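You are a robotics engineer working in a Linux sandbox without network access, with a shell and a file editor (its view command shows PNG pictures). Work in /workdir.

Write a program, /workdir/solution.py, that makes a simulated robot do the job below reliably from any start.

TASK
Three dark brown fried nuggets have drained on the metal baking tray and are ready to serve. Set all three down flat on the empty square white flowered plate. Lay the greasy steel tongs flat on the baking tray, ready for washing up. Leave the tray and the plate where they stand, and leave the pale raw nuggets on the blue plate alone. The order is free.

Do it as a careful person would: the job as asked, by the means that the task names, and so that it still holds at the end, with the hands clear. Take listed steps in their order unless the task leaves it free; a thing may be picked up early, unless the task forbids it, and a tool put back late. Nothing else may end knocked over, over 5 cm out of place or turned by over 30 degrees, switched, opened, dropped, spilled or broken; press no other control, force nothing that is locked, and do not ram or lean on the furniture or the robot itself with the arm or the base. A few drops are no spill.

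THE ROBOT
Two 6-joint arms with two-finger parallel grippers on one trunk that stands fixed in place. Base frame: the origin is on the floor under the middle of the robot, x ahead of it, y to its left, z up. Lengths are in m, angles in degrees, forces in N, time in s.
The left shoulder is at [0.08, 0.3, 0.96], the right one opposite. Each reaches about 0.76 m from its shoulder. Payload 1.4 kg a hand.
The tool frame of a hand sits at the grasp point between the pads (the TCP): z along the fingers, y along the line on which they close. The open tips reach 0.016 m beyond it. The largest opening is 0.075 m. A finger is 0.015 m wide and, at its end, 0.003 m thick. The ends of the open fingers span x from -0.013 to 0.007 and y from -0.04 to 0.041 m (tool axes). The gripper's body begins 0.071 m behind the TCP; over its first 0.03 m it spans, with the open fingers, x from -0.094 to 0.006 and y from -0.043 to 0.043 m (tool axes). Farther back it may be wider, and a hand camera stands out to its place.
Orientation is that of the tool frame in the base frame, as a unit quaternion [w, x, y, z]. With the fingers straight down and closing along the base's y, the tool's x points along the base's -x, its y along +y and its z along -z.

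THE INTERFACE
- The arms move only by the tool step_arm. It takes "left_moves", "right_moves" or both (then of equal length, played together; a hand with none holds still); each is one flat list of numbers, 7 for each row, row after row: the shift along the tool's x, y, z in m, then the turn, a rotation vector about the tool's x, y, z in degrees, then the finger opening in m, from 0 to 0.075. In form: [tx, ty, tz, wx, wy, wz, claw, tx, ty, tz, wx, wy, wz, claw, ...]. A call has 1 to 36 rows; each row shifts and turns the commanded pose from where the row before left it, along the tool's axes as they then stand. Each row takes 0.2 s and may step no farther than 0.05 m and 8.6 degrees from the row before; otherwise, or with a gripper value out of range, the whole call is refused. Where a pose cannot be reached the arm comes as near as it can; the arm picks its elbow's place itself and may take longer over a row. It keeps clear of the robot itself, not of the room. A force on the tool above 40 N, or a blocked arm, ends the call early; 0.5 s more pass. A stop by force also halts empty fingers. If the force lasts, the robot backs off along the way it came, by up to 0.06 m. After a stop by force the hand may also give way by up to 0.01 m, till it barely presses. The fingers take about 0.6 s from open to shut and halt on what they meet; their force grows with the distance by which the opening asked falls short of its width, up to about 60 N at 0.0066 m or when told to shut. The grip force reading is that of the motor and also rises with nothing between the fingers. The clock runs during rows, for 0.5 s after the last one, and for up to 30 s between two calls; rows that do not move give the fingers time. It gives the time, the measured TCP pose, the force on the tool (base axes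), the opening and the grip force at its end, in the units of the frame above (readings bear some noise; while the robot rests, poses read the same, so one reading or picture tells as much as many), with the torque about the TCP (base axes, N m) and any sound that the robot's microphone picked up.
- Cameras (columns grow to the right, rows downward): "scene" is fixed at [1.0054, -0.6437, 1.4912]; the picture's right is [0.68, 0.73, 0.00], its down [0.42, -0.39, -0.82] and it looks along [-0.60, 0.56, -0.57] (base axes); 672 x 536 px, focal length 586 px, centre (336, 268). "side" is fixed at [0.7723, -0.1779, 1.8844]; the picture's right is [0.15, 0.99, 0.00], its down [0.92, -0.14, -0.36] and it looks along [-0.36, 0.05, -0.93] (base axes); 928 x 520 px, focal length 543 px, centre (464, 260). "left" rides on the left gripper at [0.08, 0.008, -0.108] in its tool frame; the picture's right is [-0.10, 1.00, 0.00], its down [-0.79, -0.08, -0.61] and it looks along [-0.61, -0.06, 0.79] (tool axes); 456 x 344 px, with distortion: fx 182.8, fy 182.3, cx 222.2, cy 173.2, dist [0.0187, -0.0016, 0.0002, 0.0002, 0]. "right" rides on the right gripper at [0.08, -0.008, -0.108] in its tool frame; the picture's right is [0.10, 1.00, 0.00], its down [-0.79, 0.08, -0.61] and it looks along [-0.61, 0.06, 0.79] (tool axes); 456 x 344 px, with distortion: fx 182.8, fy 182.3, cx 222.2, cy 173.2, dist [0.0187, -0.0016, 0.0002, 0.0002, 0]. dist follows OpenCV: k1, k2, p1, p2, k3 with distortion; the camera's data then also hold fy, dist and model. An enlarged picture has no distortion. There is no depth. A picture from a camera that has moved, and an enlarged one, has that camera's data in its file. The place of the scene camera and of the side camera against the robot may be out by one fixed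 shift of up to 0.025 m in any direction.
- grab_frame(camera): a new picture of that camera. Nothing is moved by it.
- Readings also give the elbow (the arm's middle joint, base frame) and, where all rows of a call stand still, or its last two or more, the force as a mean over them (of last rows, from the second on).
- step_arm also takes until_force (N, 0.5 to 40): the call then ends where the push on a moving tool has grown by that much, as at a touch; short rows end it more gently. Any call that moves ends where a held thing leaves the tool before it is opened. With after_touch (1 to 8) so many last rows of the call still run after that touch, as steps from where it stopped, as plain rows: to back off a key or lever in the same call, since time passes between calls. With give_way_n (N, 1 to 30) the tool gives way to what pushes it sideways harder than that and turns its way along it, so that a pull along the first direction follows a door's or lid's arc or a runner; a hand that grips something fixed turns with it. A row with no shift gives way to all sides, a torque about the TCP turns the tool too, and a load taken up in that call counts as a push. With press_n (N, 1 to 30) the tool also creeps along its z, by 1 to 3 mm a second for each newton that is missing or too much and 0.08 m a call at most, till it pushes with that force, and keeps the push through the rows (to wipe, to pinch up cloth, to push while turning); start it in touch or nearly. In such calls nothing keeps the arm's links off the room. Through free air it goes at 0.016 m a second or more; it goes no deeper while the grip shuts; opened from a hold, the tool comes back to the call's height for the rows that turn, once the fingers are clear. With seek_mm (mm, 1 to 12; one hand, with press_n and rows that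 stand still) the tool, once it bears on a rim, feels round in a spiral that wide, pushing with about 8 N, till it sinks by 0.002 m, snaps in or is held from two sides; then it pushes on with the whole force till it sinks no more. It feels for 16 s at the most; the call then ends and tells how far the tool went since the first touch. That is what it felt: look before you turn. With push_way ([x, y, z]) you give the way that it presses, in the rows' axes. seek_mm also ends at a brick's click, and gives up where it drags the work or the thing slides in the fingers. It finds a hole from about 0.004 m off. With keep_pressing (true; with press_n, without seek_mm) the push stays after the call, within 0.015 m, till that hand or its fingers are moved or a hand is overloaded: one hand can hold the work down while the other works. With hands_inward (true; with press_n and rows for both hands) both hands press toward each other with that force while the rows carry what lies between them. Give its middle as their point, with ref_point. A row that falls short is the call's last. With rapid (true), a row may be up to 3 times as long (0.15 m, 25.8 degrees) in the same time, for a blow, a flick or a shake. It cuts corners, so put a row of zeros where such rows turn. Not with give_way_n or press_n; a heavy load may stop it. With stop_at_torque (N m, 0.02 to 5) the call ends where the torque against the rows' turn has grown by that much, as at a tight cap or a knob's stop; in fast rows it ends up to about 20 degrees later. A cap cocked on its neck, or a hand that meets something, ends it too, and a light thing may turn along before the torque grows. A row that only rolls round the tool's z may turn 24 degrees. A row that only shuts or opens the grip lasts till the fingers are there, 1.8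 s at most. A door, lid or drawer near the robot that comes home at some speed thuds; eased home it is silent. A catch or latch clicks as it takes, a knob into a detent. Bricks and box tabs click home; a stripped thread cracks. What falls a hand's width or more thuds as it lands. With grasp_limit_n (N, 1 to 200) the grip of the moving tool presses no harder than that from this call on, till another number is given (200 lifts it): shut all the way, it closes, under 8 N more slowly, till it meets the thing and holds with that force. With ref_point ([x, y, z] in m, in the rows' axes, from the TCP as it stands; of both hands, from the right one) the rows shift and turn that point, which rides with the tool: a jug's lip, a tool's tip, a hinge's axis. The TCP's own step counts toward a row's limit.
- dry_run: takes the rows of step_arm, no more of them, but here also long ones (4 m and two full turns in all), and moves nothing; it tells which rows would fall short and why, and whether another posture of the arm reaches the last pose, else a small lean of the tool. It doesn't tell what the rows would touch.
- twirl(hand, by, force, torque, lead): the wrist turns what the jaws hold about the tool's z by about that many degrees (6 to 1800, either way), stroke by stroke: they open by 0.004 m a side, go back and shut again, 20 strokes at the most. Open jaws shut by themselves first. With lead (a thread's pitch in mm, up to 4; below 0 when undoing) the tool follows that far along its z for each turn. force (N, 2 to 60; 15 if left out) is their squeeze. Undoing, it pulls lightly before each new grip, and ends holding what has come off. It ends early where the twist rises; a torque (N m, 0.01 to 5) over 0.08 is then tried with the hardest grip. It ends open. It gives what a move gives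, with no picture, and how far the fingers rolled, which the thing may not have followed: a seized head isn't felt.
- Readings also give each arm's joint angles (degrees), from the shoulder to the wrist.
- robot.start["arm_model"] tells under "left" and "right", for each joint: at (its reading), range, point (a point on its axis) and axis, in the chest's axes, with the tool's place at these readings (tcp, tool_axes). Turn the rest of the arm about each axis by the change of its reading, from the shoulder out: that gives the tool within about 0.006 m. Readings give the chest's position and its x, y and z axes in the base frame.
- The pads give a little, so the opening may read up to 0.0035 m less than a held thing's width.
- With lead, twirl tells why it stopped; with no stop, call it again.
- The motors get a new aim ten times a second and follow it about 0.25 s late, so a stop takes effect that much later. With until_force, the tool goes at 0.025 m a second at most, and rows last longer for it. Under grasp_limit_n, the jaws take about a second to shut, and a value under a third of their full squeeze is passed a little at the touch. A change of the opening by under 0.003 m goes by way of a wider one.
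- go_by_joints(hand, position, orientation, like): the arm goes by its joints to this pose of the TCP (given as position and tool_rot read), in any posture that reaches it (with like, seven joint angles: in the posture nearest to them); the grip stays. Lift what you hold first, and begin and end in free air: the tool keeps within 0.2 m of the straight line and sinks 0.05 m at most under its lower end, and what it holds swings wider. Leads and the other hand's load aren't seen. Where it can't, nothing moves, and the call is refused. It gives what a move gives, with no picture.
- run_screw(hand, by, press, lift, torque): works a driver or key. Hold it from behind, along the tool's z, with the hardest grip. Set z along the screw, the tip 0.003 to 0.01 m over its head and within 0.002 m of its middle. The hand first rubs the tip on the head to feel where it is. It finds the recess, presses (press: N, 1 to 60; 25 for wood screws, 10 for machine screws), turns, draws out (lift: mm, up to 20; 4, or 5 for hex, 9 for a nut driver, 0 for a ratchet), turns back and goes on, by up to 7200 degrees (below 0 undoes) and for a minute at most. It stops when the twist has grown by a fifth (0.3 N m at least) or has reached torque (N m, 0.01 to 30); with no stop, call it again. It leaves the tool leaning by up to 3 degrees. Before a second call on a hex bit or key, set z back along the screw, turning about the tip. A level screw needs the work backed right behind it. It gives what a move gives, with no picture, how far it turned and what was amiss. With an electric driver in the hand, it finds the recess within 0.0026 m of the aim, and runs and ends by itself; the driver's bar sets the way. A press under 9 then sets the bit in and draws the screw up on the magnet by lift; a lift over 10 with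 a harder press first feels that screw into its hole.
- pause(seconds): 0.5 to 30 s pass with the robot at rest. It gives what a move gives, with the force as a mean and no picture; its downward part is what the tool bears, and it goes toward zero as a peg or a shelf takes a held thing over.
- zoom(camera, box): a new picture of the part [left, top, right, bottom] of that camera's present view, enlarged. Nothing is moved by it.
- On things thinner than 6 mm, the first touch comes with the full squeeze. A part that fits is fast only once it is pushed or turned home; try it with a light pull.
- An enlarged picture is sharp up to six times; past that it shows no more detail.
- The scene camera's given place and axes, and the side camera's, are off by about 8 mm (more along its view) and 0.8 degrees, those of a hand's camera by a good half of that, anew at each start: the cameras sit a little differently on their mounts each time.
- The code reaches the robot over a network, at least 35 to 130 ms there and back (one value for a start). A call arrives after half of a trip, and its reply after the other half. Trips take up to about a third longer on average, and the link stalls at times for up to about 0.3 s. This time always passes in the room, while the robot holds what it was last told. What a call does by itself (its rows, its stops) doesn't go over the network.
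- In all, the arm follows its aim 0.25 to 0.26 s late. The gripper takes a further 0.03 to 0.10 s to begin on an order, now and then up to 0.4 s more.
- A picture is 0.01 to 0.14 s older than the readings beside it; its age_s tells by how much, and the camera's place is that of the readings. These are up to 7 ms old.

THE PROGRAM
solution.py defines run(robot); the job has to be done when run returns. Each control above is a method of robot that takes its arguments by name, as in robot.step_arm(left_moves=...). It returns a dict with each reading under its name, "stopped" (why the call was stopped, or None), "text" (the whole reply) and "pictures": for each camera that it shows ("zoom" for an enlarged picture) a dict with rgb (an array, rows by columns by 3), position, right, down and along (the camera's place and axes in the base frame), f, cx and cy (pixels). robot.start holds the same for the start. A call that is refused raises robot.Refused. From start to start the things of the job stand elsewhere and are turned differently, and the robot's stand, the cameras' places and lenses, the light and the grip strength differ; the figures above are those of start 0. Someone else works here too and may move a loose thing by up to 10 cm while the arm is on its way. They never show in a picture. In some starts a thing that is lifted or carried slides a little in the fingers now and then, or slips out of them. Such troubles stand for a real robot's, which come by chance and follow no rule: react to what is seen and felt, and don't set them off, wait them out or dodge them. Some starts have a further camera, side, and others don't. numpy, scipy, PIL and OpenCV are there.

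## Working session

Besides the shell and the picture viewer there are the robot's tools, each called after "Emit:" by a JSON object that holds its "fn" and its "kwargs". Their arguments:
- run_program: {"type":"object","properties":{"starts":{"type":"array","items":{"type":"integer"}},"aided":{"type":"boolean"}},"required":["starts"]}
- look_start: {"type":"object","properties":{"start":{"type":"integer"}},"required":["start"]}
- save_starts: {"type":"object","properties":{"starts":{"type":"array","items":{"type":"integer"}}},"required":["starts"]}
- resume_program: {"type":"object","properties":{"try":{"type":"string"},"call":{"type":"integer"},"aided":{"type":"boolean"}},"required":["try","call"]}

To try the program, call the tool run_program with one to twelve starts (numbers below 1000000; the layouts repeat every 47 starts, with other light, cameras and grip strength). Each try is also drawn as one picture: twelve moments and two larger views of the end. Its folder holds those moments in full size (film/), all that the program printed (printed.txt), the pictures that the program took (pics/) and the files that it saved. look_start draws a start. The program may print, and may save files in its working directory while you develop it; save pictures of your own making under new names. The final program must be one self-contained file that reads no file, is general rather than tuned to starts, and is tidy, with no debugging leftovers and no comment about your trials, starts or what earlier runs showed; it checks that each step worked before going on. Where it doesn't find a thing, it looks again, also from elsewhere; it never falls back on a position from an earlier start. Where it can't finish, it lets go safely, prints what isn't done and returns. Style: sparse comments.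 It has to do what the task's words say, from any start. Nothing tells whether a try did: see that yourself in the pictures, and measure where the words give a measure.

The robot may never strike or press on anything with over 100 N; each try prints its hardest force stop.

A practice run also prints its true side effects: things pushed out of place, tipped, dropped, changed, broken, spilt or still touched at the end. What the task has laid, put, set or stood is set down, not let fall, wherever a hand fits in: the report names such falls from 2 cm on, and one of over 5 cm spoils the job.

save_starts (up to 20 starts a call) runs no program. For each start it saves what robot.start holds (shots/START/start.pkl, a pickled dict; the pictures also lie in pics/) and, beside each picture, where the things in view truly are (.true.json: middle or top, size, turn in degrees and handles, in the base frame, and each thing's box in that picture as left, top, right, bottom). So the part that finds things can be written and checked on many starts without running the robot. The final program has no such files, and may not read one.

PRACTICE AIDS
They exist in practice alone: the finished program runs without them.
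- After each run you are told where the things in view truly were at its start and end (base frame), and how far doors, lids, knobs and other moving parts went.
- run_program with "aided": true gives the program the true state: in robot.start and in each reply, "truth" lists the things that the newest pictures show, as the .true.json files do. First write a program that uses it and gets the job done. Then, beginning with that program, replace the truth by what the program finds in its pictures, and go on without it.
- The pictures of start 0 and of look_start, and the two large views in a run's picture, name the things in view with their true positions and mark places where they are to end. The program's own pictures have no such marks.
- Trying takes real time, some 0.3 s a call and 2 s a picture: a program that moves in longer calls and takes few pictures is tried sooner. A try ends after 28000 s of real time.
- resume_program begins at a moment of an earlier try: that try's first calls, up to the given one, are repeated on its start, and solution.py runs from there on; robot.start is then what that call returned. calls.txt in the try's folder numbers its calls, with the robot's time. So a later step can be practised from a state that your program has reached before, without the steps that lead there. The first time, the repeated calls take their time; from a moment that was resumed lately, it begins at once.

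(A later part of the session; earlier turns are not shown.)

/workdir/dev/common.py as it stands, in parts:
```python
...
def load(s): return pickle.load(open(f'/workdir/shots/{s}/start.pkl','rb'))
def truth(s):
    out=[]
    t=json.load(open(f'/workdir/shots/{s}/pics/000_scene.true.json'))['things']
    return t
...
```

```bash
cd /workdir; ls dev runs | head -80; wc -l dev/*.py; cat dev/a_head.py dev/b_see.py
```

```text
dev:
a_head.py
b_see.py
common.py
ev1.pkl
ev1.py
ev2.py
kin.py
lib0.py
p0.py
pics.py
t2.py

runs:
004_start0
005_start0
006_start0
007_start1
007_start9
008_start21
008_start7
   58 dev/a_head.py
  335 dev/b_see.py
   17 dev/common.py
   24 dev/ev1.py
   23 dev/ev2.py
   25 dev/kin.py
   73 dev/lib0.py
   20 dev/p0.py
    6 dev/pics.py
   14 dev/t2.py
  595 total
"""Serve three fried nuggets from the baking tray onto the square plate, then lay the tongs on the tray."""
import itertools
from collections import namedtuple

import cv2
import numpy as np
from scipy import fft
from scipy.optimize import least_squares
from scipy.spatial.transform import Rotation

# Heights and sizes (m). Sizes are half-extents.
COUNTER = 0.914
TRAY_FLOOR, TRAY_RIM = 0.918, 0.932
PLATE_FLOOR, PLATE_RIM = 0.919, 0.944
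TRAY_OUTER, TRAY_FLAT = np.array([0.195, 0.135]), np.array([0.1775, 0.1175])
PLATE_OUTER, PLATE_FLAT = 0.126, 0.074
NUGGET = np.array([0.037, 0.0265, 0.016])
NUGGET_Z = TRAY_FLOOR + NUGGET[2]
TONGS_HALF, TONGS_Z = 0.1535, 0.928
WORKSPACE = (0.2, 1.1, -0.75, 0.7)
UP = np.array([0.0, 0.0, 1.0])

Thing = namedtuple("Thing", "xy yaw score")


def rot2(deg):
    c, s = np.cos(np.radians(deg)), np.sin(np.radians(deg))
    return np.array([[c, -s], [s, c]])


def way(deg):
    return rot2(deg)[:, 0]


def wrap(deg, period=360):
    return (deg + period / 2) % period - period / 2


def at(xy, z):
    xy = np.asarray(xy, float)
    return np.concatenate([xy, np.broadcast_to(z, xy.shape[:-1])[..., None]], -1)


def local(thing, xy):
    return (np.asarray(xy) - thing.xy) @ rot2(thing.yaw)


def gap(a, b):
    return np.linalg.norm(np.asarray(a) - b, axis=-1)


def around(xy, half):
    return xy[0] - half, xy[0] + half, xy[1] - half, xy[1] + half


def blur(image, sigma):
    return cv2.GaussianBlur(image.astype(np.float32), (0, 0), sigma)


# ---------------------------------------------------------------- seeing

class View:
    """A picture with its camera; `shift` corrects the camera's place."""

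    def __init__(self, picture, shift=(0, 0, 0)):
        self.rgb = np.asarray(picture["rgb"])
        self.eye = np.asarray(picture["position"], float) + shift
        self.axes = np.array([picture[k] for k in ("right", "down", "along")], float)
        self.f = np.array([picture["f"], picture.get("fy", picture["f"])], float)
        self.centre = np.array([picture["cx"], picture["cy"]], float) - 0.5
        self.k = np.array(picture["dist"][:2] if "dist" in picture else (0, 0), float)
        self.log = np.log(self.rgb.astype(np.float32) + 6)
        self.warm = blur(self.log[..., 0] - self.log[..., 2], 0.7)
        self.clear = np.ones(self.rgb.shape[:2], bool)

    def project(self, points):
        d = (np.asarray(points) - self.eye) @ self.axes.T
        n = d[..., :2] / np.maximum(d[..., 2:], 1e-3)
        r2 = np.minimum((n * n).sum(-1, keepdims=True), 4)
        return self.centre + self.f * n * (1 + self.k[0] * r2 + self.k[1] * r2 * r2)

    def rays(self, pixels):
        n = seen = (np.asarray(pixels, float) - self.centre) / self.f
        for _ in range(3):
            r2 = (n * n).sum(-1, keepdims=True)
            n = seen / (1 + self.k[0] * r2 + self.k[1] * r2 * r2)
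        d = at(n, 1.0) @ self.axes
        return d / np.linalg.norm(d, axis=-1, keepdims=True)

    def hit(self, rays, z):
        return self.eye[:2] + rays[..., :2] * (z - self.eye[2]) / np.minimum(rays[..., 2:], -1e-3)

    def sample(self, image, points):
        uv = np.clip(self.project(points), -1e4, 1e4).astype(np.float32)
        return cv2.remap(image.astype(np.float32), uv[..., 0], uv[..., 1], cv2.INTER_LINEAR)

    def top(self, z, box, res):
        """Log colours seen from above on the plane z, where they are valid, and the cells' places."""
        grid = np.dstack(np.meshgrid(np.arange(box[0], box[1], res), np.arange(box[2], box[3], res), indexing="ij"))
        valid = self.sample(self.clear, at(grid, z)) > 0.999
        return self.sample(self.log, at(grid, z)), valid, grid

    def neutral(self):
        """Warmth (log red over blue) of the pale surfaces, which carries the colour cast."""
        light = self.log[..., 1]
        pale = (light > np.percentile(light, 55)) & (self.warm > -0.1) & (self.warm < 0.7)
        return float(np.median(self.warm[pale])) if pale.any() else 0.25


def edge_field(image, valid, soft):
    """Edge direction as a doubled angle, with a strength that saturates."""
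    light = image.mean(-1)
    channels = (light, 2.5 * (image[..., 0] - image[..., 2]))
    field, energy = 0, 0
    for channel in channels:
        g = blur(channel, 0.8)
        g = (cv2.Sobel(g, cv2.CV_32F, 1, 0) * 1j + cv2.Sobel(g, cv2.CV_32F, 0, 1)) / 8
        field, energy = field + g * g, energy + abs(g) ** 2
    return field / (energy + soft ** 2) * cv2.erode(valid.astype(np.uint8), np.ones((7, 7)))


def rounded_box(half, radius, step=0.003):
    t = np.radians(np.arange(0, 91, 10))
    corner = half - radius + radius * np.c_[np.cos(t), np.sin(t)]
    line = np.vstack([corner, corner[::-1] * [-1, 1], -corner, corner[::-1] * [1, -1], corner[:1]])
    s = np.r_[0, np.cumsum(gap(line[1:], line[:-1]))]
    even = np.arange(0, s[-1], step)
    return np.c_[np.interp(even, s, line[:, 0]), np.interp(even, s, line[:, 1])]


def superellipse(half, power, count=240):
    t = np.arange(count) * 2 * np.pi / count
    d = np.c_[np.cos(t), np.sin(t)]
    return half * d / (abs(d) ** power).sum(1, keepdims=True) ** (1 / power)


def normals(outline):
    t = np.roll(outline, -1, 0) - np.roll(outline, 1, 0)
    return np.c_[t[:, 1], -t[:, 0]] / np.linalg.norm(t, axis=1, keepdims=True)


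TRAY_WALL = rounded_box(TRAY_OUTER - 0.007, 0.016)
PLATE_LINE = superellipse(PLATE_OUTER, 3.6)


def tray_edges(view, tray):
    """Outer rim and border of the visible floor, each with the side on which it is quiet."""
    crease = at(rounded_box(TRAY_FLAT + 0.0025, 0.012), TRAY_FLOOR)
    outward = normals(crease[:, :2])
    steep = ((local(tray, view.eye[:2]) - crease[:, :2]) * outward).sum(1) / (view.eye[2] - TRAY_FLOOR)
    crease[steep > 0.7] += at(outward * 0.009, 0.013)[steep > 0.7]
    rim = rounded_box(TRAY_OUTER - 0.0005, 0.024)
    return [(at(rim, TRAY_RIM - 0.002), normals(rim), 1), (crease, outward, -1)]


def plate_edges():
    return [(at(PLATE_LINE, PLATE_RIM - 0.001), normals(PLATE_LINE), -1)]


def match_outline(field, outline, yaws, res, weight=1):
    """Best cell, turn and score of a closed outline in an edge field."""
    shape = [fft.next_fast_len(n + int(abs(outline).max() * 1.3 / res)) for n in field.shape]
    spectrum = fft.fft2(field.astype(np.complex64), shape)
    normal = normals(outline) @ [1, 1j]
    best = ((0, 0), 0.0, -1.0)
    for yaw in yaws:
        cells = np.round(outline @ rot2(yaw).T / res).astype(int)
        template = np.zeros(shape, np.complex64)
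        np.add.at(template, tuple(cells.T), (normal * np.exp(1j * np.radians(yaw))) ** 2 / len(outline))
        score = fft.ifft2(spectrum * fft.fft2(template).conj()).real[:field.shape[0], :field.shape[1]]
        score = blur(score, 0.7) * weight
        cell = np.unravel_index(score.argmax(), score.shape)
        if score[cell] > best[2]:
            best = (cell, float(yaw), float(score[cell]))
    return best


def find_outline(view, outline, z, period, box, soft, weigh=None, tray=None):
    image, valid, grid = view.top(z, box, 0.0025)
    if tray:
        valid &= (abs(local(tray, grid)) > TRAY_OUTER).any(-1)
    field = edge_field(image, valid, soft)
    field = (blur(field.real, 1) + 1j * blur(field.imag, 1))[::2, ::2]
    grid = grid[::2, ::2]
    cell, yaw, score = match_outline(field, outline, np.arange(0, period, 3), 0.005, weigh(grid) if weigh else 1)
    return Thing(grid[cell], wrap(yaw, period), score)


def snap(view, thing, edges, soft, spread=(0.008, 0.008, 2, 0.015, 0.5, 0.5)):
    """Refine x, y, yaw, height and two tilts so that the model's edges lie on the picture's edges."""
    body = np.vstack([line for line, _, _ in edges]) - COUNTER * UP
    outward = at(np.vstack([normal * quiet for _, normal, quiet in edges]) @ rot2(thing.yaw).T, 0.0)
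    spread = np.array(spread, float)

    def placed(p):
        turn = Rotation.from_euler("zxy", [thing.yaw + p[2], p[4], p[5]], degrees=True)
        return turn.apply(body) + at(thing.xy + p[:2], COUNTER + p[3])

    points = placed(np.zeros(6))
    offsets = np.arange(-40, 41) * 0.001
    along = np.cross(UP, outward)
    strip = points[:, None] + offsets[:, None] * outward[:, None]
    colour = np.mean([view.sample(view.log, strip + t * along[:, None]) for t in (-0.001, 0, 0.001)], 0)
    slope = np.gradient(cv2.blur(colour, (1, 7)), axis=1)
    energy = slope.mean(-1) ** 2 + (2.5 * (slope[..., 0] - slope[..., 2])) ** 2
    seen = cv2.erode((view.sample(view.clear, strip) > 0.999).astype(np.uint8), np.ones((7, 9)))
    edge = (energy / (soft ** 2 + energy)).astype(np.float32)
    kernel = np.r_[np.zeros(10), 0.3, 0.4, 0.3, 0, np.full(9, -1 / 9)].astype(np.float32)
    strength = cv2.filter2D(edge, -1, kernel[None], borderType=cv2.BORDER_REPLICATE) * seen

    def slide(p):
        moved = view.hit(placed(p) - view.eye, points[:, 2:])
        return ((moved - points[:, :2]) * outward[:, :2]).sum(1) / 0.001

    jacobian = np.array([slide(step) * 10 for step in np.diag(spread / 10)])
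    rng = np.random.default_rng(0)
    mean, cov = np.zeros(6), np.eye(6)
    for smooth in (3, 2.5, 2, 1.5, 1, 1, 0.7, 0.7, 0.7):
        table = cv2.GaussianBlur(strength, (15, 1), smooth)
        tries = rng.multivariate_normal(mean, cov, 1500)
        cells = np.clip(np.round(tries @ jacobian).astype(int) + 40, 0, 80)
        support = table[np.arange(len(points)), cells].mean(1)
        elite = tries[np.argsort(0.002 * (tries ** 2).sum(1) - support)[:60]]
        mean, cov = elite.mean(0), 1.5 * np.cov(elite.T) + 1e-5 * np.eye(6)
    p = mean * spread
    return Thing(thing.xy + p[:2], thing.yaw + p[2], float(support.max() / max(seen[:, 40].mean(), 0.3))), p[3:]


def find_tray(view, box=WORKSPACE):
    return find_outline(view, TRAY_WALL, (TRAY_FLOOR + TRAY_RIM) / 2, 180, box, 0.015)


def find_plate(view, tray, box=WORKSPACE):
    """The square outline round a white rim and an oil-yellowed middle."""
    neutral, bright = view.neutral(), np.percentile(view.log[..., 1], 80)

    def weigh(grid):
        points = at(grid, PLATE_FLOOR + 0.01)
        warmth = view.sample(view.warm - neutral, points)
        white = (warmth > -0.4) & (warmth < 0.1) & (view.sample(view.log[..., 1], points) > bright - 0.6)
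        seen = view.sample(view.clear, points)
        radius = np.hypot(*np.mgrid[-24:25, -24:25]) * 0.005

        def mean(image, zone):
            return cv2.filter2D(image * seen, -1, zone / zone.sum()) / (cv2.filter2D(seen, -1, zone / zone.sum()) + 0.02)

        middle, rim = radius < 0.065, (radius > 0.09) & (radius < 0.115)
        warmth = np.clip(warmth, -0.3, 0.2)
        stained = np.clip((mean(warmth, middle) - mean(warmth, rim)) / 0.1, 0, 1)
        beside_tray = (abs(local(tray, grid)) > TRAY_OUTER + 0.1).any(-1)
        return np.clip(mean(white, rim) / 0.4 - 1, 0, 1) * (0.75 + 0.25 * stained) * beside_tray

    return find_outline(view, PLATE_LINE, PLATE_RIM - 0.001, 90, box, 0.008, weigh, tray)


def nugget_cover(eye, rays, pose, size):
    """How far each ray passes inside an ellipsoid, in units of its size."""
    frame = np.eye(3)
    frame[:2, :2] = rot2(pose[2])
    frame = frame / (NUGGET * size)
    o, d = (at(pose[:2], NUGGET_Z) - eye) @ frame, rays @ frame
    return 1 - np.sqrt(np.maximum(o @ o - (d @ o) ** 2 / (d * d).sum(1), 1e-9))


def fit_nuggets(view, crust, blob, count):
    """Fit `count` ellipsoids to one blob. Gives their poses, their size and the overlap."""
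    inside = np.argwhere(blob)[:, ::-1]
    radius = np.sqrt(len(inside) / count / np.pi)
    near = cv2.distanceTransform((~blob).astype(np.uint8), cv2.DIST_L2, 3) < 0.6 * radius
    stride = max(1, int(radius / 12))
    pixels = np.argwhere((near & view.clear)[::stride, ::stride])[:, ::-1] * stride
    rays, target = view.rays(pixels), crust[pixels[:, 1], pixels[:, 0]]
    target = target * cv2.dilate(blob.astype(np.uint8), np.ones((5, 5)))[pixels[:, 1], pixels[:, 0]]
    cv2.setRNGSeed(0)
    _, labels, _ = cv2.kmeans(inside.astype(np.float32), count, None, (cv2.TERM_CRITERIA_MAX_ITER, 20, 0), 3,
                              cv2.KMEANS_PP_CENTERS)
    spots = [view.hit(view.rays(inside[labels[:, 0] == i].mean(0)), NUGGET_Z) for i in range(count)]

    def model(p):
        cover = np.max([nugget_cover(view.eye, rays, q, p[0]) for q in p[1:].reshape(-1, 3)], 0)
        return 0.5 + 0.5 * np.tanh(cover / 0.12)

    def misfit(p):
        return np.r_[(model(p) - target) * np.sqrt(count * 300 / len(rays)), (p[0] - 1) / 0.06]

    fits = [least_squares(misfit, np.r_[1, np.c_[spots, [yaw] * count].ravel()], max_nfev=20, ftol=1e-3,
                          x_scale=[0.1] + [0.005, 0.005, 30] * count) for yaw in (20, 110)]
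    p = min(fits, key=lambda fit: fit.cost).x
    a, b = model(p) > 0.5, target > 0.5
    return p[1:].reshape(-1, 3), p[0], (a & b).sum() / max((a | b).sum(), 1)


def find_nuggets(view, box=WORKSPACE):
    """Fried nuggets: warm, rough blobs of the right size that do not lie on blue."""
    warmth = view.warm - view.neutral()
    crust = np.clip((warmth - 0.58) / 0.2 + 0.5, 0, 1) * (view.rgb[..., 0] > 35)
    mask = cv2.morphologyEx(((crust > 0.5) & view.clear).astype(np.uint8), cv2.MORPH_OPEN, np.ones((3, 3)))
    count, labels, stats, middles = cv2.connectedComponentsWithStats(mask, connectivity=4)
    found = []
    for i in np.flatnonzero(stats[1:, cv2.CC_STAT_AREA] > 60) + 1:
        ray = view.rays(middles[i])
        xy = view.hit(ray, NUGGET_Z)
        if not (box[0] < xy[0] < box[1] and box[2] < xy[1] < box[3]):
            continue
        scale = view.f[0] / gap(at(xy, NUGGET_Z), view.eye) / (ray @ view.axes[2]) ** 1.5
        one = np.pi * scale ** 2 * 0.031 * np.hypot(0.031 * ray[2], NUGGET[2] * np.linalg.norm(ray[:2]))
        share = stats[i, cv2.CC_STAT_AREA] / one
        if not 0.3 < share < 3.9:
            continue
        blob = labels == i
        ring = cv2.distanceTransform((~blob).astype(np.uint8), cv2.DIST_L2, 3) < 0.025 * scale
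        core = cv2.distanceTransform(blob.astype(np.uint8), cv2.DIST_L2, 3) > 0.005 * scale
        if not core.any() or (warmth[ring & ~blob] < -0.6).mean() > 0.12:
            continue
        grain = blur(view.log[..., 1], max(0.5, 0.0008 * scale))
        across = [np.gradient(grain, axis=a)[core] * scale * 0.002 for a in (0, 1)]
        rough = np.sqrt(max(np.linalg.eigvalsh(np.cov(across))[0], 0)) if core.sum() > 5 else 0
        if rough < 0.04 or not 0.62 < np.median(warmth[core]) < 1.2:
            continue
        counts = {int(np.clip(round(share + d), 1, 3)) for d in (-0.25, 0.3)}
        fits = [fit_nuggets(view, crust, blob, n) for n in counts]
        poses, size, overlap = max(fits, key=lambda fit: fit[2] - abs(fit[1] - 1) - 0.03 * len(fit[0]))
        score = overlap - max(abs(size - 1) - 0.1, 0)
        found += [Thing(p[:2], wrap(p[2], 180), score) for p in poses]
    return sorted(found, key=lambda n: -n.score)


def tongs_half_width(x):
    """Half the open V's width at x; x runs from the middle toward the paddles."""
    return 0.0075 + np.maximum(x + 0.13, 0) * 0.062


def tongs_boxes(shut=False):
    """The tongs as a chain of convex pieces, eight corners each."""
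    stations = [(-0.14, 0.011), (-0.05, 0.011), (0.04, 0.011), (0.09, 0.006), (0.108, 0.014), (0.128, 0.016),
                (0.146, 0.012), (TONGS_HALF, 0.004)]
    pieces = [[(x, y, z) for x in (-TONGS_HALF, -0.139) for y in (-0.007, 0.007) for z in (COUNTER + 0.001, 0.94)]]
    for side in (-1, 1):
        rings = [[(x, side * (0.005 if shut else tongs_half_width(x)) + t, TONGS_Z + 0.01 * x + h * v)
                  for t in (-0.0025, 0.0025) for v in (-1, 1)] for x, h in stations]
        pieces += [a + b for a, b in zip(rings, rings[1:])]
    return np.array(pieces)


def fill_pieces(shape, pieces):
    canvas = np.zeros(shape, np.uint8)
    for piece in np.clip(pieces * 16, -3e5, 3e5).astype(np.int32):
        cv2.fillConvexPoly(canvas, cv2.convexHull(piece), 1, shift=4)
    return canvas


def steel(colour, ground):
    """Evidence from 0 to 1 of bare steel: it differs from its ground in brightness but hardly in hue."""
    light = colour[..., 1] - ground[..., 1]
    hue = colour[..., 0] - colour[..., 2] - ground[..., 0] + ground[..., 2]
    return np.clip((abs(light) - 0.06) / 0.25, 0, 1) * (abs(hue) < 0.4)


def median_ground(colour, size):
    return cv2.medianBlur(np.clip(colour * 45, 0, 255).astype(np.uint8), size | 1) / 45


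def find_tongs(view, tray, box=WORKSPACE):
    """The V of two steel strips, by correlation in a view from above."""
    res = 0.0025
    colour, valid, grid = view.top(TONGS_Z, box, res)
    ground = median_ground(colour, 27)
    on_rim = abs((abs(local(tray, grid)) - TRAY_OUTER).max(-1) + 0.008) < 0.019
    warmth = ground[..., 0] - ground[..., 2] - view.neutral()
    plain = (warmth > -0.4) & (warmth < 0.5) & (ground[..., 1] > np.percentile(view.log[..., 1], 80) - 1.1)
    valid &= ~on_rim & plain
    evidence = ((steel(colour, ground) - 0.3) * valid).astype(np.float32)
    shape = [fft.next_fast_len(n + 80) for n in evidence.shape]
    spectrum = fft.rfft2(evidence, shape)
    spot, best = tray.xy, None
    for yaws in (np.arange(0, 360, 2.0), None):
        if yaws is None:
            spot, yaws = best.xy, np.r_[-6:6.1:1, 174:186.1:1] + best.yaw
        best = Thing(spot, 0.0, -1.0)
        for yaw in yaws:
            corners = tongs_boxes()
            corners[..., :2] = corners[..., :2] @ rot2(yaw).T + spot
            flat = (view.hit(corners - view.eye, TONGS_Z) - spot) / res + 80
            body = fill_pieces((161, 161), flat[..., ::-1]).astype(np.float32)
            ring = cv2.dilate(body, np.ones((11, 11))) - cv2.dilate(body, np.ones((3, 3)))
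            template = np.zeros(shape, np.float32)
            template[:161, :161] = body / body.sum() - ring / ring.sum()
            score = fft.irfft2(spectrum * fft.rfft2(np.roll(template, (-80, -80), (0, 1))).conj(), shape)
            score = score[:grid.shape[0], :grid.shape[1]]
            cell = np.unravel_index(score.argmax(), score.shape)
            if score[cell] > best.score:
                best = Thing(grid[cell], wrap(yaw), float(score[cell]))
    return best
```

```bash
cd /workdir; cat dev/lib0.py dev/common.py dev/ev2.py dev/pics.py; cat solution.py | tail -60
```

```text
import numpy as np, cv2, pickle
from scipy.spatial.transform import Rotation as Ro
np.set_printoptions(precision=4,suppress=True,linewidth=170)
def pose(yaw,pitch,roll):
    return Ro.from_euler('ZXY',[yaw,roll,-pitch],degrees=True).as_matrix()@np.diag([-1.,1,-1])
def rd(r,h):
    w=r[h+'_tool_rot']; return np.array(r[h+'_position']),Ro.from_quat(list(w[1:])+[w[0]]).as_matrix()
class Arm:
    def __init__(s,robot,h):
        s.robot=robot;s.h=h;s.p,s.R=rd(robot.start,h);s.claw=0.075;s.r=robot.start
    def rows(s,p,R,claw,step=0.04,turn=8):
        rv=Ro.from_matrix(s.R.T@R).as_rotvec()
        n=int(max(1,np.ceil(np.linalg.norm(p-s.p)/step),np.ceil(np.degrees(np.linalg.norm(rv))/turn)))
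        out=[];dp=(p-s.p)/n;dR=Ro.from_rotvec(rv/n).as_matrix()
        for i in range(n):
            out+=list(s.R.T@dp)+list(np.degrees(rv/n))+[claw]
            s.p=s.p+dp;s.R=s.R@dR
        return [float(x) for x in out]
    def go(s,p=None,R=None,claw=None,step=0.04,wait=0,tag='',**kw):
        p=s.p if p is None else np.array(p,float);R=s.R if R is None else R
        if claw is not None:s.claw=claw
        m=s.rows(p,R,s.claw,step)+[0,0,0,0,0,0,s.claw]*wait
        s.r=r=s.robot.step_arm(**{s.h+'_moves':m},**kw)
        q,Q=rd(r,s.h)
        print(tag,'t',r['time_s'],'cmd',s.p,'err mm',((q-s.p)*1000).round(1),'deg',np.degrees(Ro.from_matrix(Q@s.R.T).as_rotvec()).round(1),'F',r[s.h+'_force'],'w',r[s.h+'_grip_width'],r[s.h+'_grip_force'],r['stopped'],list(r['pictures']))
        return r
def project(c,P):
    d=np.asarray(P)-c['position'];z=d@c['along']
    return np.stack([c['cx']+c['f']*(d@c['right'])/z,c['cy']+c.get('fy',c['f'])*(d@c['down'])/z],-1)
def ik(hand,p,R):
    s=1 if hand=='left' else -1
    W=p-0.044*R[:,0]-0.1663*R[:,2]
    d=W-np.array([0.06,0.3*s,0.96])
    az=np.arctan2(d[1],d[0]); er=np.array([np.cos(az),np.sin(az),0]); et=np.array([-er[1],er[0],0])
    z=R[:,2]
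    th=np.arctan2(z@er,-z[2]); lat=np.arcsin(np.clip(z@et,-1,1))
    r=np.hypot(d[0],d[1])-0.02-0.074*np.sin(th); h=d[2]+0.074*np.cos(th)
    L=np.hypot(r,h); L1=0.264;L2=0.2522
    c=np.clip((L1*L1+L2*L2-L*L)/(2*L1*L2),-1,1); inner=np.arccos(c)
    q2=np.arctan2(r,h)-np.arccos(np.clip((L1*L1+L*L-L2*L2)/(2*L1*L),-1,1))
    q4=np.pi-inner+np.radians(13.76)
    q5=np.pi-q2-q4-th
    x0=-(np.cos(th)*er+np.array([0,0,np.sin(th)]))
    y0=np.cross(z,x0)
    roll=np.arctan2(R[:,0]@y0,R[:,0]@x0)
    return L,np.degrees([az,q2,q4,q5,lat,roll])
def ok(hand,p,R,Lmax=0.511):
    L,q=ik(hand,p,R)
    return L<Lmax and abs(q[3])<86.5 and abs(q[5])<116 and abs(q[4])<80
def lean(hand,p,R):
    az=np.radians(ik(hand,p,R)[1][0]);ax=np.array([np.sin(az),-np.cos(az),0])
    for a in range(0,70):
        Q=Ro.from_rotvec(ax*np.radians(a)).as_matrix()@R
        if ok(hand,p,Q): return Q
    raise RuntimeError('unreachable',p)
class Arm2(Arm):
    def rows(s,p,R,claw,step=0.04,turn=7):
        R=lean(s.h,p,R)
        rv=Ro.from_matrix(s.R.T@R).as_rotvec()
        n=int(max(1,np.ceil(np.linalg.norm(p-s.p)/step),np.ceil(np.degrees(np.linalg.norm(rv))/turn)))
        p0,R0=s.p,s.R;out=[]
        for i in range(1,n+1):
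            q=p0+(p-p0)*i/n
            out+=Arm.rows(s,q,lean(s.h,q,R0@Ro.from_rotvec(rv*i/n).as_matrix()),claw,0.049,8.5)
        return out
    def sync(s): s.p,s.R=rd(s.r,s.h)
def tr(robot,name,cam='side'):
    r=robot.grab_frame(camera=cam);return [t for t in r['truth'] if t['name']==name]
def brief(t): return {k:t[k] for k in('centre','yaw','tilt','foot_top_z')}
def snap(robot,P,h=0.2,cam='scene'):
    c=robot.start['pictures'][cam];u=project(c,P);h=c['f']/np.linalg.norm(P-c['position'])*h;H,W=c['rgb'].shape[:2]
    u=np.clip(u,[h,h*.8],[W-h,H-h*.8])
    return robot.zoom(camera=cam,box=[int(max(0,u[0]-h)),int(max(0,u[1]-h*.8)),int(min(W,u[0]+h)),int(min(H,u[1]+h*.8))])
import pickle, json, glob, os, numpy as np, cv2
def load(s): return pickle.load(open(f'/workdir/shots/{s}/start.pkl','rb'))
def truth(s):
    out=[]
    t=json.load(open(f'/workdir/shots/{s}/pics/000_scene.true.json'))['things']
    return t
def get(t,n): return [x for x in t if x['name']==n]
def sheet(ims,cols,path,labels=None):
    h=max(i.shape[0] for i in ims); w=max(i.shape[1] for i in ims)
    rows=(len(ims)+cols-1)//cols
    S=np.zeros((rows*h,cols*w,3),np.uint8)
    for k,i in enumerate(ims):
        if i.ndim==2: i=np.dstack([i]*3)
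        i=np.ascontiguousarray(i.copy())
        if labels is not None: cv2.putText(i,str(labels[k]),(4,18),0,0.6,(255,255,0),2)
        S[k//cols*h:k//cols*h+i.shape[0],k%cols*w:k%cols*w+i.shape[1]]=i
    cv2.imwrite(path,S[...,::-1])
import sys,time,os
os.environ['OMP_NUM_THREADS']=os.environ['OPENBLAS_NUM_THREADS']='1'
from common import *
exec(open('a_head.py').read()+open('b_see.py').read())
np.set_printoptions(precision=3,suppress=True,linewidth=170)
from multiprocessing import Pool
cv2.setNumThreads(1)
def one(a):
    s,cam=a
    T=truth(s);v=View(load(s)['pictures'][cam]);t0=time.time()
    tr0=find_tray(v);tr,q=snap(v,tr0,tray_edges(v,tr0),0.02);v.eye[2]-=q[0];t1=time.time()
    tg=find_tongs(v,tr,(tr.xy[0]-0.3,tr.xy[0]+0.45,tr.xy[1]-0.3,tr.xy[1]+0.6))
    t=get(T,'tongs')[0];P=at(np.array(t['centre'][:2])+np.outer(np.linspace(-.15,.15,20),way(t['yaw'])),.928)
    return s,cam,T,tr,tg,[v.sample(v.clear,P[None]).mean(),time.time()-t1]
with Pool(2) as P: R=P.map(one,[(s,c) for s in range(60) for c in('scene','side')])
E=[];EN=[]
for s,cam,T,tr,tg,x in R:
    t=get(T,'baking tray')[0];p=get(T,'tongs')[0]
    et=tr.xy-t['centre'][:2];ep=(tg.xy-p['centre'][:2]-et)@rot2(p['yaw'])
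    e=[*ep,wrap(tg.yaw-p['yaw']),tg.score,*x]
    if abs(ep).max()>0.012 or abs(e[2])>3 or tg.score<0.45: print(s,cam,np.array(e))
    else: E.append(e)
E=np.array(E);print(np.percentile(E,[0,5,50,95,100],axis=0))
import sys
from common import *
fs=[]
for d in sys.argv[2:]:
    fs+=[f for f in sorted(glob.glob(f'/workdir/runs/{d}/pics/*.png')) if '/000_' not in f and any(k in os.path.basename(f) for k in sys.argv[1].split(','))]
sheet([cv2.resize(cv2.imread(f)[...,::-1],(440,340),interpolation=cv2.INTER_AREA) for f in fs],4 if len(fs)!=6 else 3,'/workdir/view/a.png',[os.path.basename(f)[:-4] for f in fs])
    x0=-(np.cos(th)*er+np.array([0,0,np.sin(th)]))
    y0=np.cross(z,x0)
    roll=np.arctan2(R[:,0]@y0,R[:,0]@x0)
    return L,np.degrees([az,q2,q4,q5,lat,roll])
def ok(hand,p,R,Lmax=0.511):
    L,q=ik(hand,p,R)
    return L<Lmax and abs(q[3])<86.5 and abs(q[5])<116 and abs(q[4])<80
def lean(hand,p,R):
    az=np.radians(ik(hand,p,R)[1][0]);ax=np.array([np.sin(az),-np.cos(az),0])
    for a in range(0,70):
        Q=Ro.from_rotvec(ax*np.radians(a)).as_matrix()@R
        if ok(hand,p,Q): return Q
    raise RuntimeError('unreachable',p)
class Arm2(Arm):
    def rows(s,p,R,claw,step=0.04,turn=7):
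        R=lean(s.h,p,R)
        rv=Ro.from_matrix(s.R.T@R).as_rotvec()
        n=int(max(1,np.ceil(np.linalg.norm(p-s.p)/step),np.ceil(np.degrees(np.linalg.norm(rv))/turn)))
        p0,R0=s.p,s.R;out=[]
        for i in range(1,n+1):
            q=p0+(p-p0)*i/n
            out+=Arm.rows(s,q,lean(s.h,q,R0@Ro.from_rotvec(rv*i/n).as_matrix()),claw,0.049,8.5)
        return out
    def sync(s): s.p,s.R=rd(s.r,s.h)
def tr(robot,name,cam='side'):
    r=robot.grab_frame(camera=cam);return [t for t in r['truth'] if t['name']==name]
def brief(t): return {k:t[k] for k in('centre','yaw','tilt','foot_top_z')}
def snap(robot,P,h=0.2,cam='scene'):
    c=robot.start['pictures'][cam];u=project(c,P);h=c['f']/np.linalg.norm(P-c['position'])*h;H,W=c['rgb'].shape[:2]
    u=np.clip(u,[h,h*.8],[W-h,H-h*.8])
    return robot.zoom(camera=cam,box=[int(max(0,u[0]-h)),int(max(0,u[1]-h*.8)),int(min(W,u[0]+h)),int(min(H,u[1]+h*.8))])
def run(robot):
    a=Arm2(robot,'left')
    t=[t for t in robot.start['truth'] if t['name']=='tongs'][0]
    y=t['yaw']; hinge=abs(y)<90
    if not hinge:y=(y+360)%360-180
    u=np.array([np.cos(np.radians(y)),np.sin(np.radians(y)),0])
    g=np.array(t['centre'])-u*(0.1535-0.04);g[2]=0.928
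    for pitch in range(0,50):
        R=pose(y,pitch,0)
        if ok('left',g,R) and ok('left',g+[0,0,0.05],R):break
    print('hinge near',hinge,'pitch',pitch)
    a.go([a.p[0]-0.03,a.p[1],1.02])
    a.go(g+[0,0,0.05],R)
    robot.grab_frame(camera='left')
    a.go(g+[0,0,0.012],step=0.02)
    robot.grab_frame(camera='left')
    for i in range(8): a.go(a.p+[0,0,-0.003],wait=1)
    a.go(a.p+[0,0,0.02]);a.go(a.p+[0,0,-0.025],step=0.003,until_force=4,tag='uf');a.sync()
    a.go(a.p+[0,0,0.004])
    snap(robot,g)
    a.go(claw=0,wait=3)
    print(brief(tr(robot,'tongs')[0]))
    for i in range(4):
        a.go(a.p+[0,0,0.012],step=0.006);print(brief(tr(robot,'tongs')[0]))
    snap(robot,g+u*0.1);robot.grab_frame(camera='left')
    for i in range(2):
        robot.pause(seconds=4);print(brief(tr(robot,'tongs')[0]))
    a.go(a.p+[-0.08,-0.06,0],step=0.02);print(brief(tr(robot,'tongs')[0]))
    snap(robot,g)
```

View /workdir/start0/pics/000_scene.png

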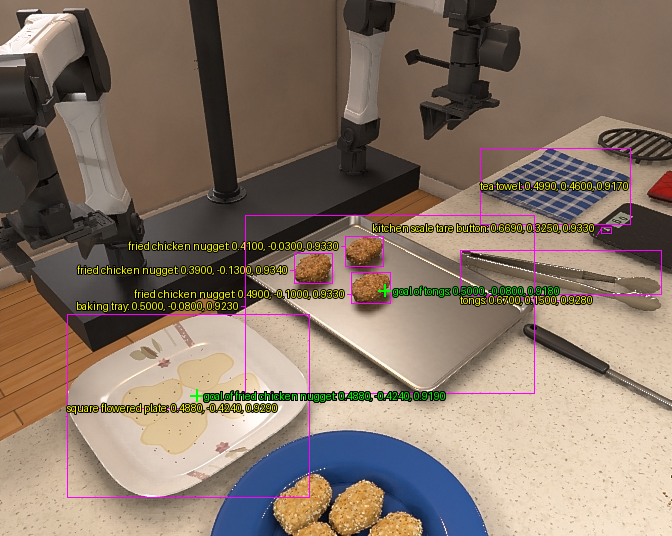

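```bash
cd /workdir/dev; python3 -c "
from common import *
T=truth(0)
for t in T: print(t)
s=load(0); print(s.keys()); print(s['arm_model']['left'])
print({k:(v if k!='rgb' else v.shape) for k,v in s['pictures']['left'].items()})
"; ls ../runs/008_start7 ../runs/008_start7/pics ../runs/006_start0/pics
```

```text
{'name': 'fried chicken nugget', 'centre': [0.39, -0.13, 0.934], 'size': [0.077, 0.051, 0.032], 'yaw': -90.0, 'tilt': 0, 'foot_top_z': [0.918, 0.95], 'box': [294, 253, 332, 283]}
{'name': 'nugget plate', 'top': [0.488, -0.424, 0.919], 'size': [0.148, 0.148], 'yaw': -2.0}
{'name': 'fried chicken nugget', 'centre': [0.41, -0.03, 0.933], 'size': [0.07, 0.051, 0.03], 'yaw': -90.0, 'tilt': 0, 'foot_top_z': [0.918, 0.948], 'box': [345, 236, 383, 266]}
{'name': 'fried chicken nugget', 'centre': [0.49, -0.1, 0.933], 'size': [0.072, 0.052, 0.03], 'yaw': -90.0, 'tilt': 0, 'foot_top_z': [0.918, 0.948], 'box': [351, 272, 390, 303]}
{'name': 'tongs', 'centre': [0.67, 0.15, 0.928], 'size': [0.307, 0.036, 0.03], 'yaw': 23.0, 'tilt': 1, 'foot_top_z': [0.91, 0.945], 'handles': [[0.639, 0.126, 0.927]], 'box': [460, 250, 661, 294]}
{'name': 'baking sheet', 'top': [0.5, -0.08, 0.918], 'size': [0.355, 0.235], 'yaw': 0.0}
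{'name': 'tea towel', 'centre': [0.499, 0.46, 0.917], 'corners': [[0.596, 0.325, 0.915], [0.597, 0.598, 0.915], [0.407, 0.596, 0.916], [0.404, 0.322, 0.915]], 'top_z': 0.93, 'box': [480, 148, 630, 224]}
{'name': 'square flowered plate', 'centre': [0.488, -0.424, 0.929], 'size': [0.252, 0.252, 0.03], 'yaw': -2.0, 'tilt': 0, 'foot_top_z': [0.914, 0.944], 'box': [67, 314, 309, 497]}
{'name': 'kitchen scale tare button', 'centre': [0.669, 0.325, 0.933], 'handles': [[0.669, 0.325, 0.935]], 'moves': 'slides', 'axis': [0.0, 0.0, -1.0], 'now': -0.0, 'shut_open': [0.0, 0.002], 'box': [601, 227, 611, 233]}
{'name': 'baking tray', 'centre': [0.5, -0.08, 0.923], 'size': [0.39, 0.27, 0.018], 'yaw': 0.0, 'tilt': 0, 'foot_top_z': [0.914, 0.932], 'box': [245, 215, 534, 393]}
dict_keys(['stopped', 'text', 'time_s', 'left_position', 'left_tool_rot', 'left_force', 'left_ft_torque', 'left_grip_width', 'left_grip_force', 'left_joint angles', 'left_elbow', 'right_position', 'right_tool_rot', 'right_force', 'right_ft_torque', 'right_grip_width', 'right_grip_force', 'right_joint angles', 'right_elbow', 'chest position', 'chest axes', 'pictures', 'arm_model'])
{'at': [0.28, 4.87, 0.0, 87.47, 87.67, 89.65, -0.26], 'range': [[-148.0, 173.0], [-88.0, 118.0], [0.0, 0.0], [2.0, 175.0], [-88.0, 88.0], [2.0, 178.0], [-118.0, 118.0]], 'point': [[0.06, 0.3, -0.0409], [0.08, 0.2999, 0.0], [0.08, 0.2999, 0.0], [0.1024, 0.2998, 0.263], [0.3497, 0.2985, 0.313], [0.3891, 0.2984, 0.239], [0.3496, 0.2983, 0.2037]], 'axis': [[0.0, 0.0, -1.0], [0.005, 1.0, 0.0], [0.0, 0.0, 0.0], [0.005, 1.0, 0.0], [0.005, 1.0, 0.0], [1.0, -0.005, -0.0002], [0.0002, 0.0061, 1.0]], 'slides': [False, False, False, False, False, False, False], 'tcp': [0.3056, 0.298, 0.0727], 'tool_axes': [[-1.0, 0.0096, 0.0002], [0.0096, 0.9999, -0.0061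], [-0.0002, -0.0061, -1.0]]}
{'position': array([0.2256, 0.3061, 1.1409]), 'right': array([ 0.1073,  0.9942, -0.0066]), 'down': array([ 0.7865, -0.0807,  0.6123]), 'along': array([ 0.6082, -0.0709, -0.7906]), 'f': 182.8, 'cx': 222.2, 'cy': 173.2, 'fy': 182.3, 'dist': array([ 0.0187, -0.0016,  0.0002,  0.0002,  0.    ]), 'model': 'radial', 'age_s': 0.041, 'rgb': (344, 456, 3)}
../runs/006_start0/pics:
000_left.json
000_left.png
000_right.json
000_right.png
000_scene.json
000_scene.png
000_side.json
000_side.png
006_zoom.json
006_zoom.png
009_zoom.json
009_zoom.png

../runs/008_start7:
calls.txt
film
film.png
pics
printed.txt
solution.py

../runs/008_start7/pics:
000_left.json
000_left.png
000_right.json
000_right.png
000_scene.json
000_scene.png
000_side.json
000_side.png
003_left.json
003_left.png
006_left.json
006_left.png
019_zoom.json
019_zoom.png
022_side.json
022_side.png
024_side.json
024_side.png
026_side.json
026_side.png
028_side.json
028_side.png
031_side.json
031_side.png
032_zoom.json
032_zoom.png
033_left.json
033_left.png
035_side.json
035_side.png
038_side.json
038_side.png
040_side.json
040_side.png
041_zoom.json
041_zoom.png
```

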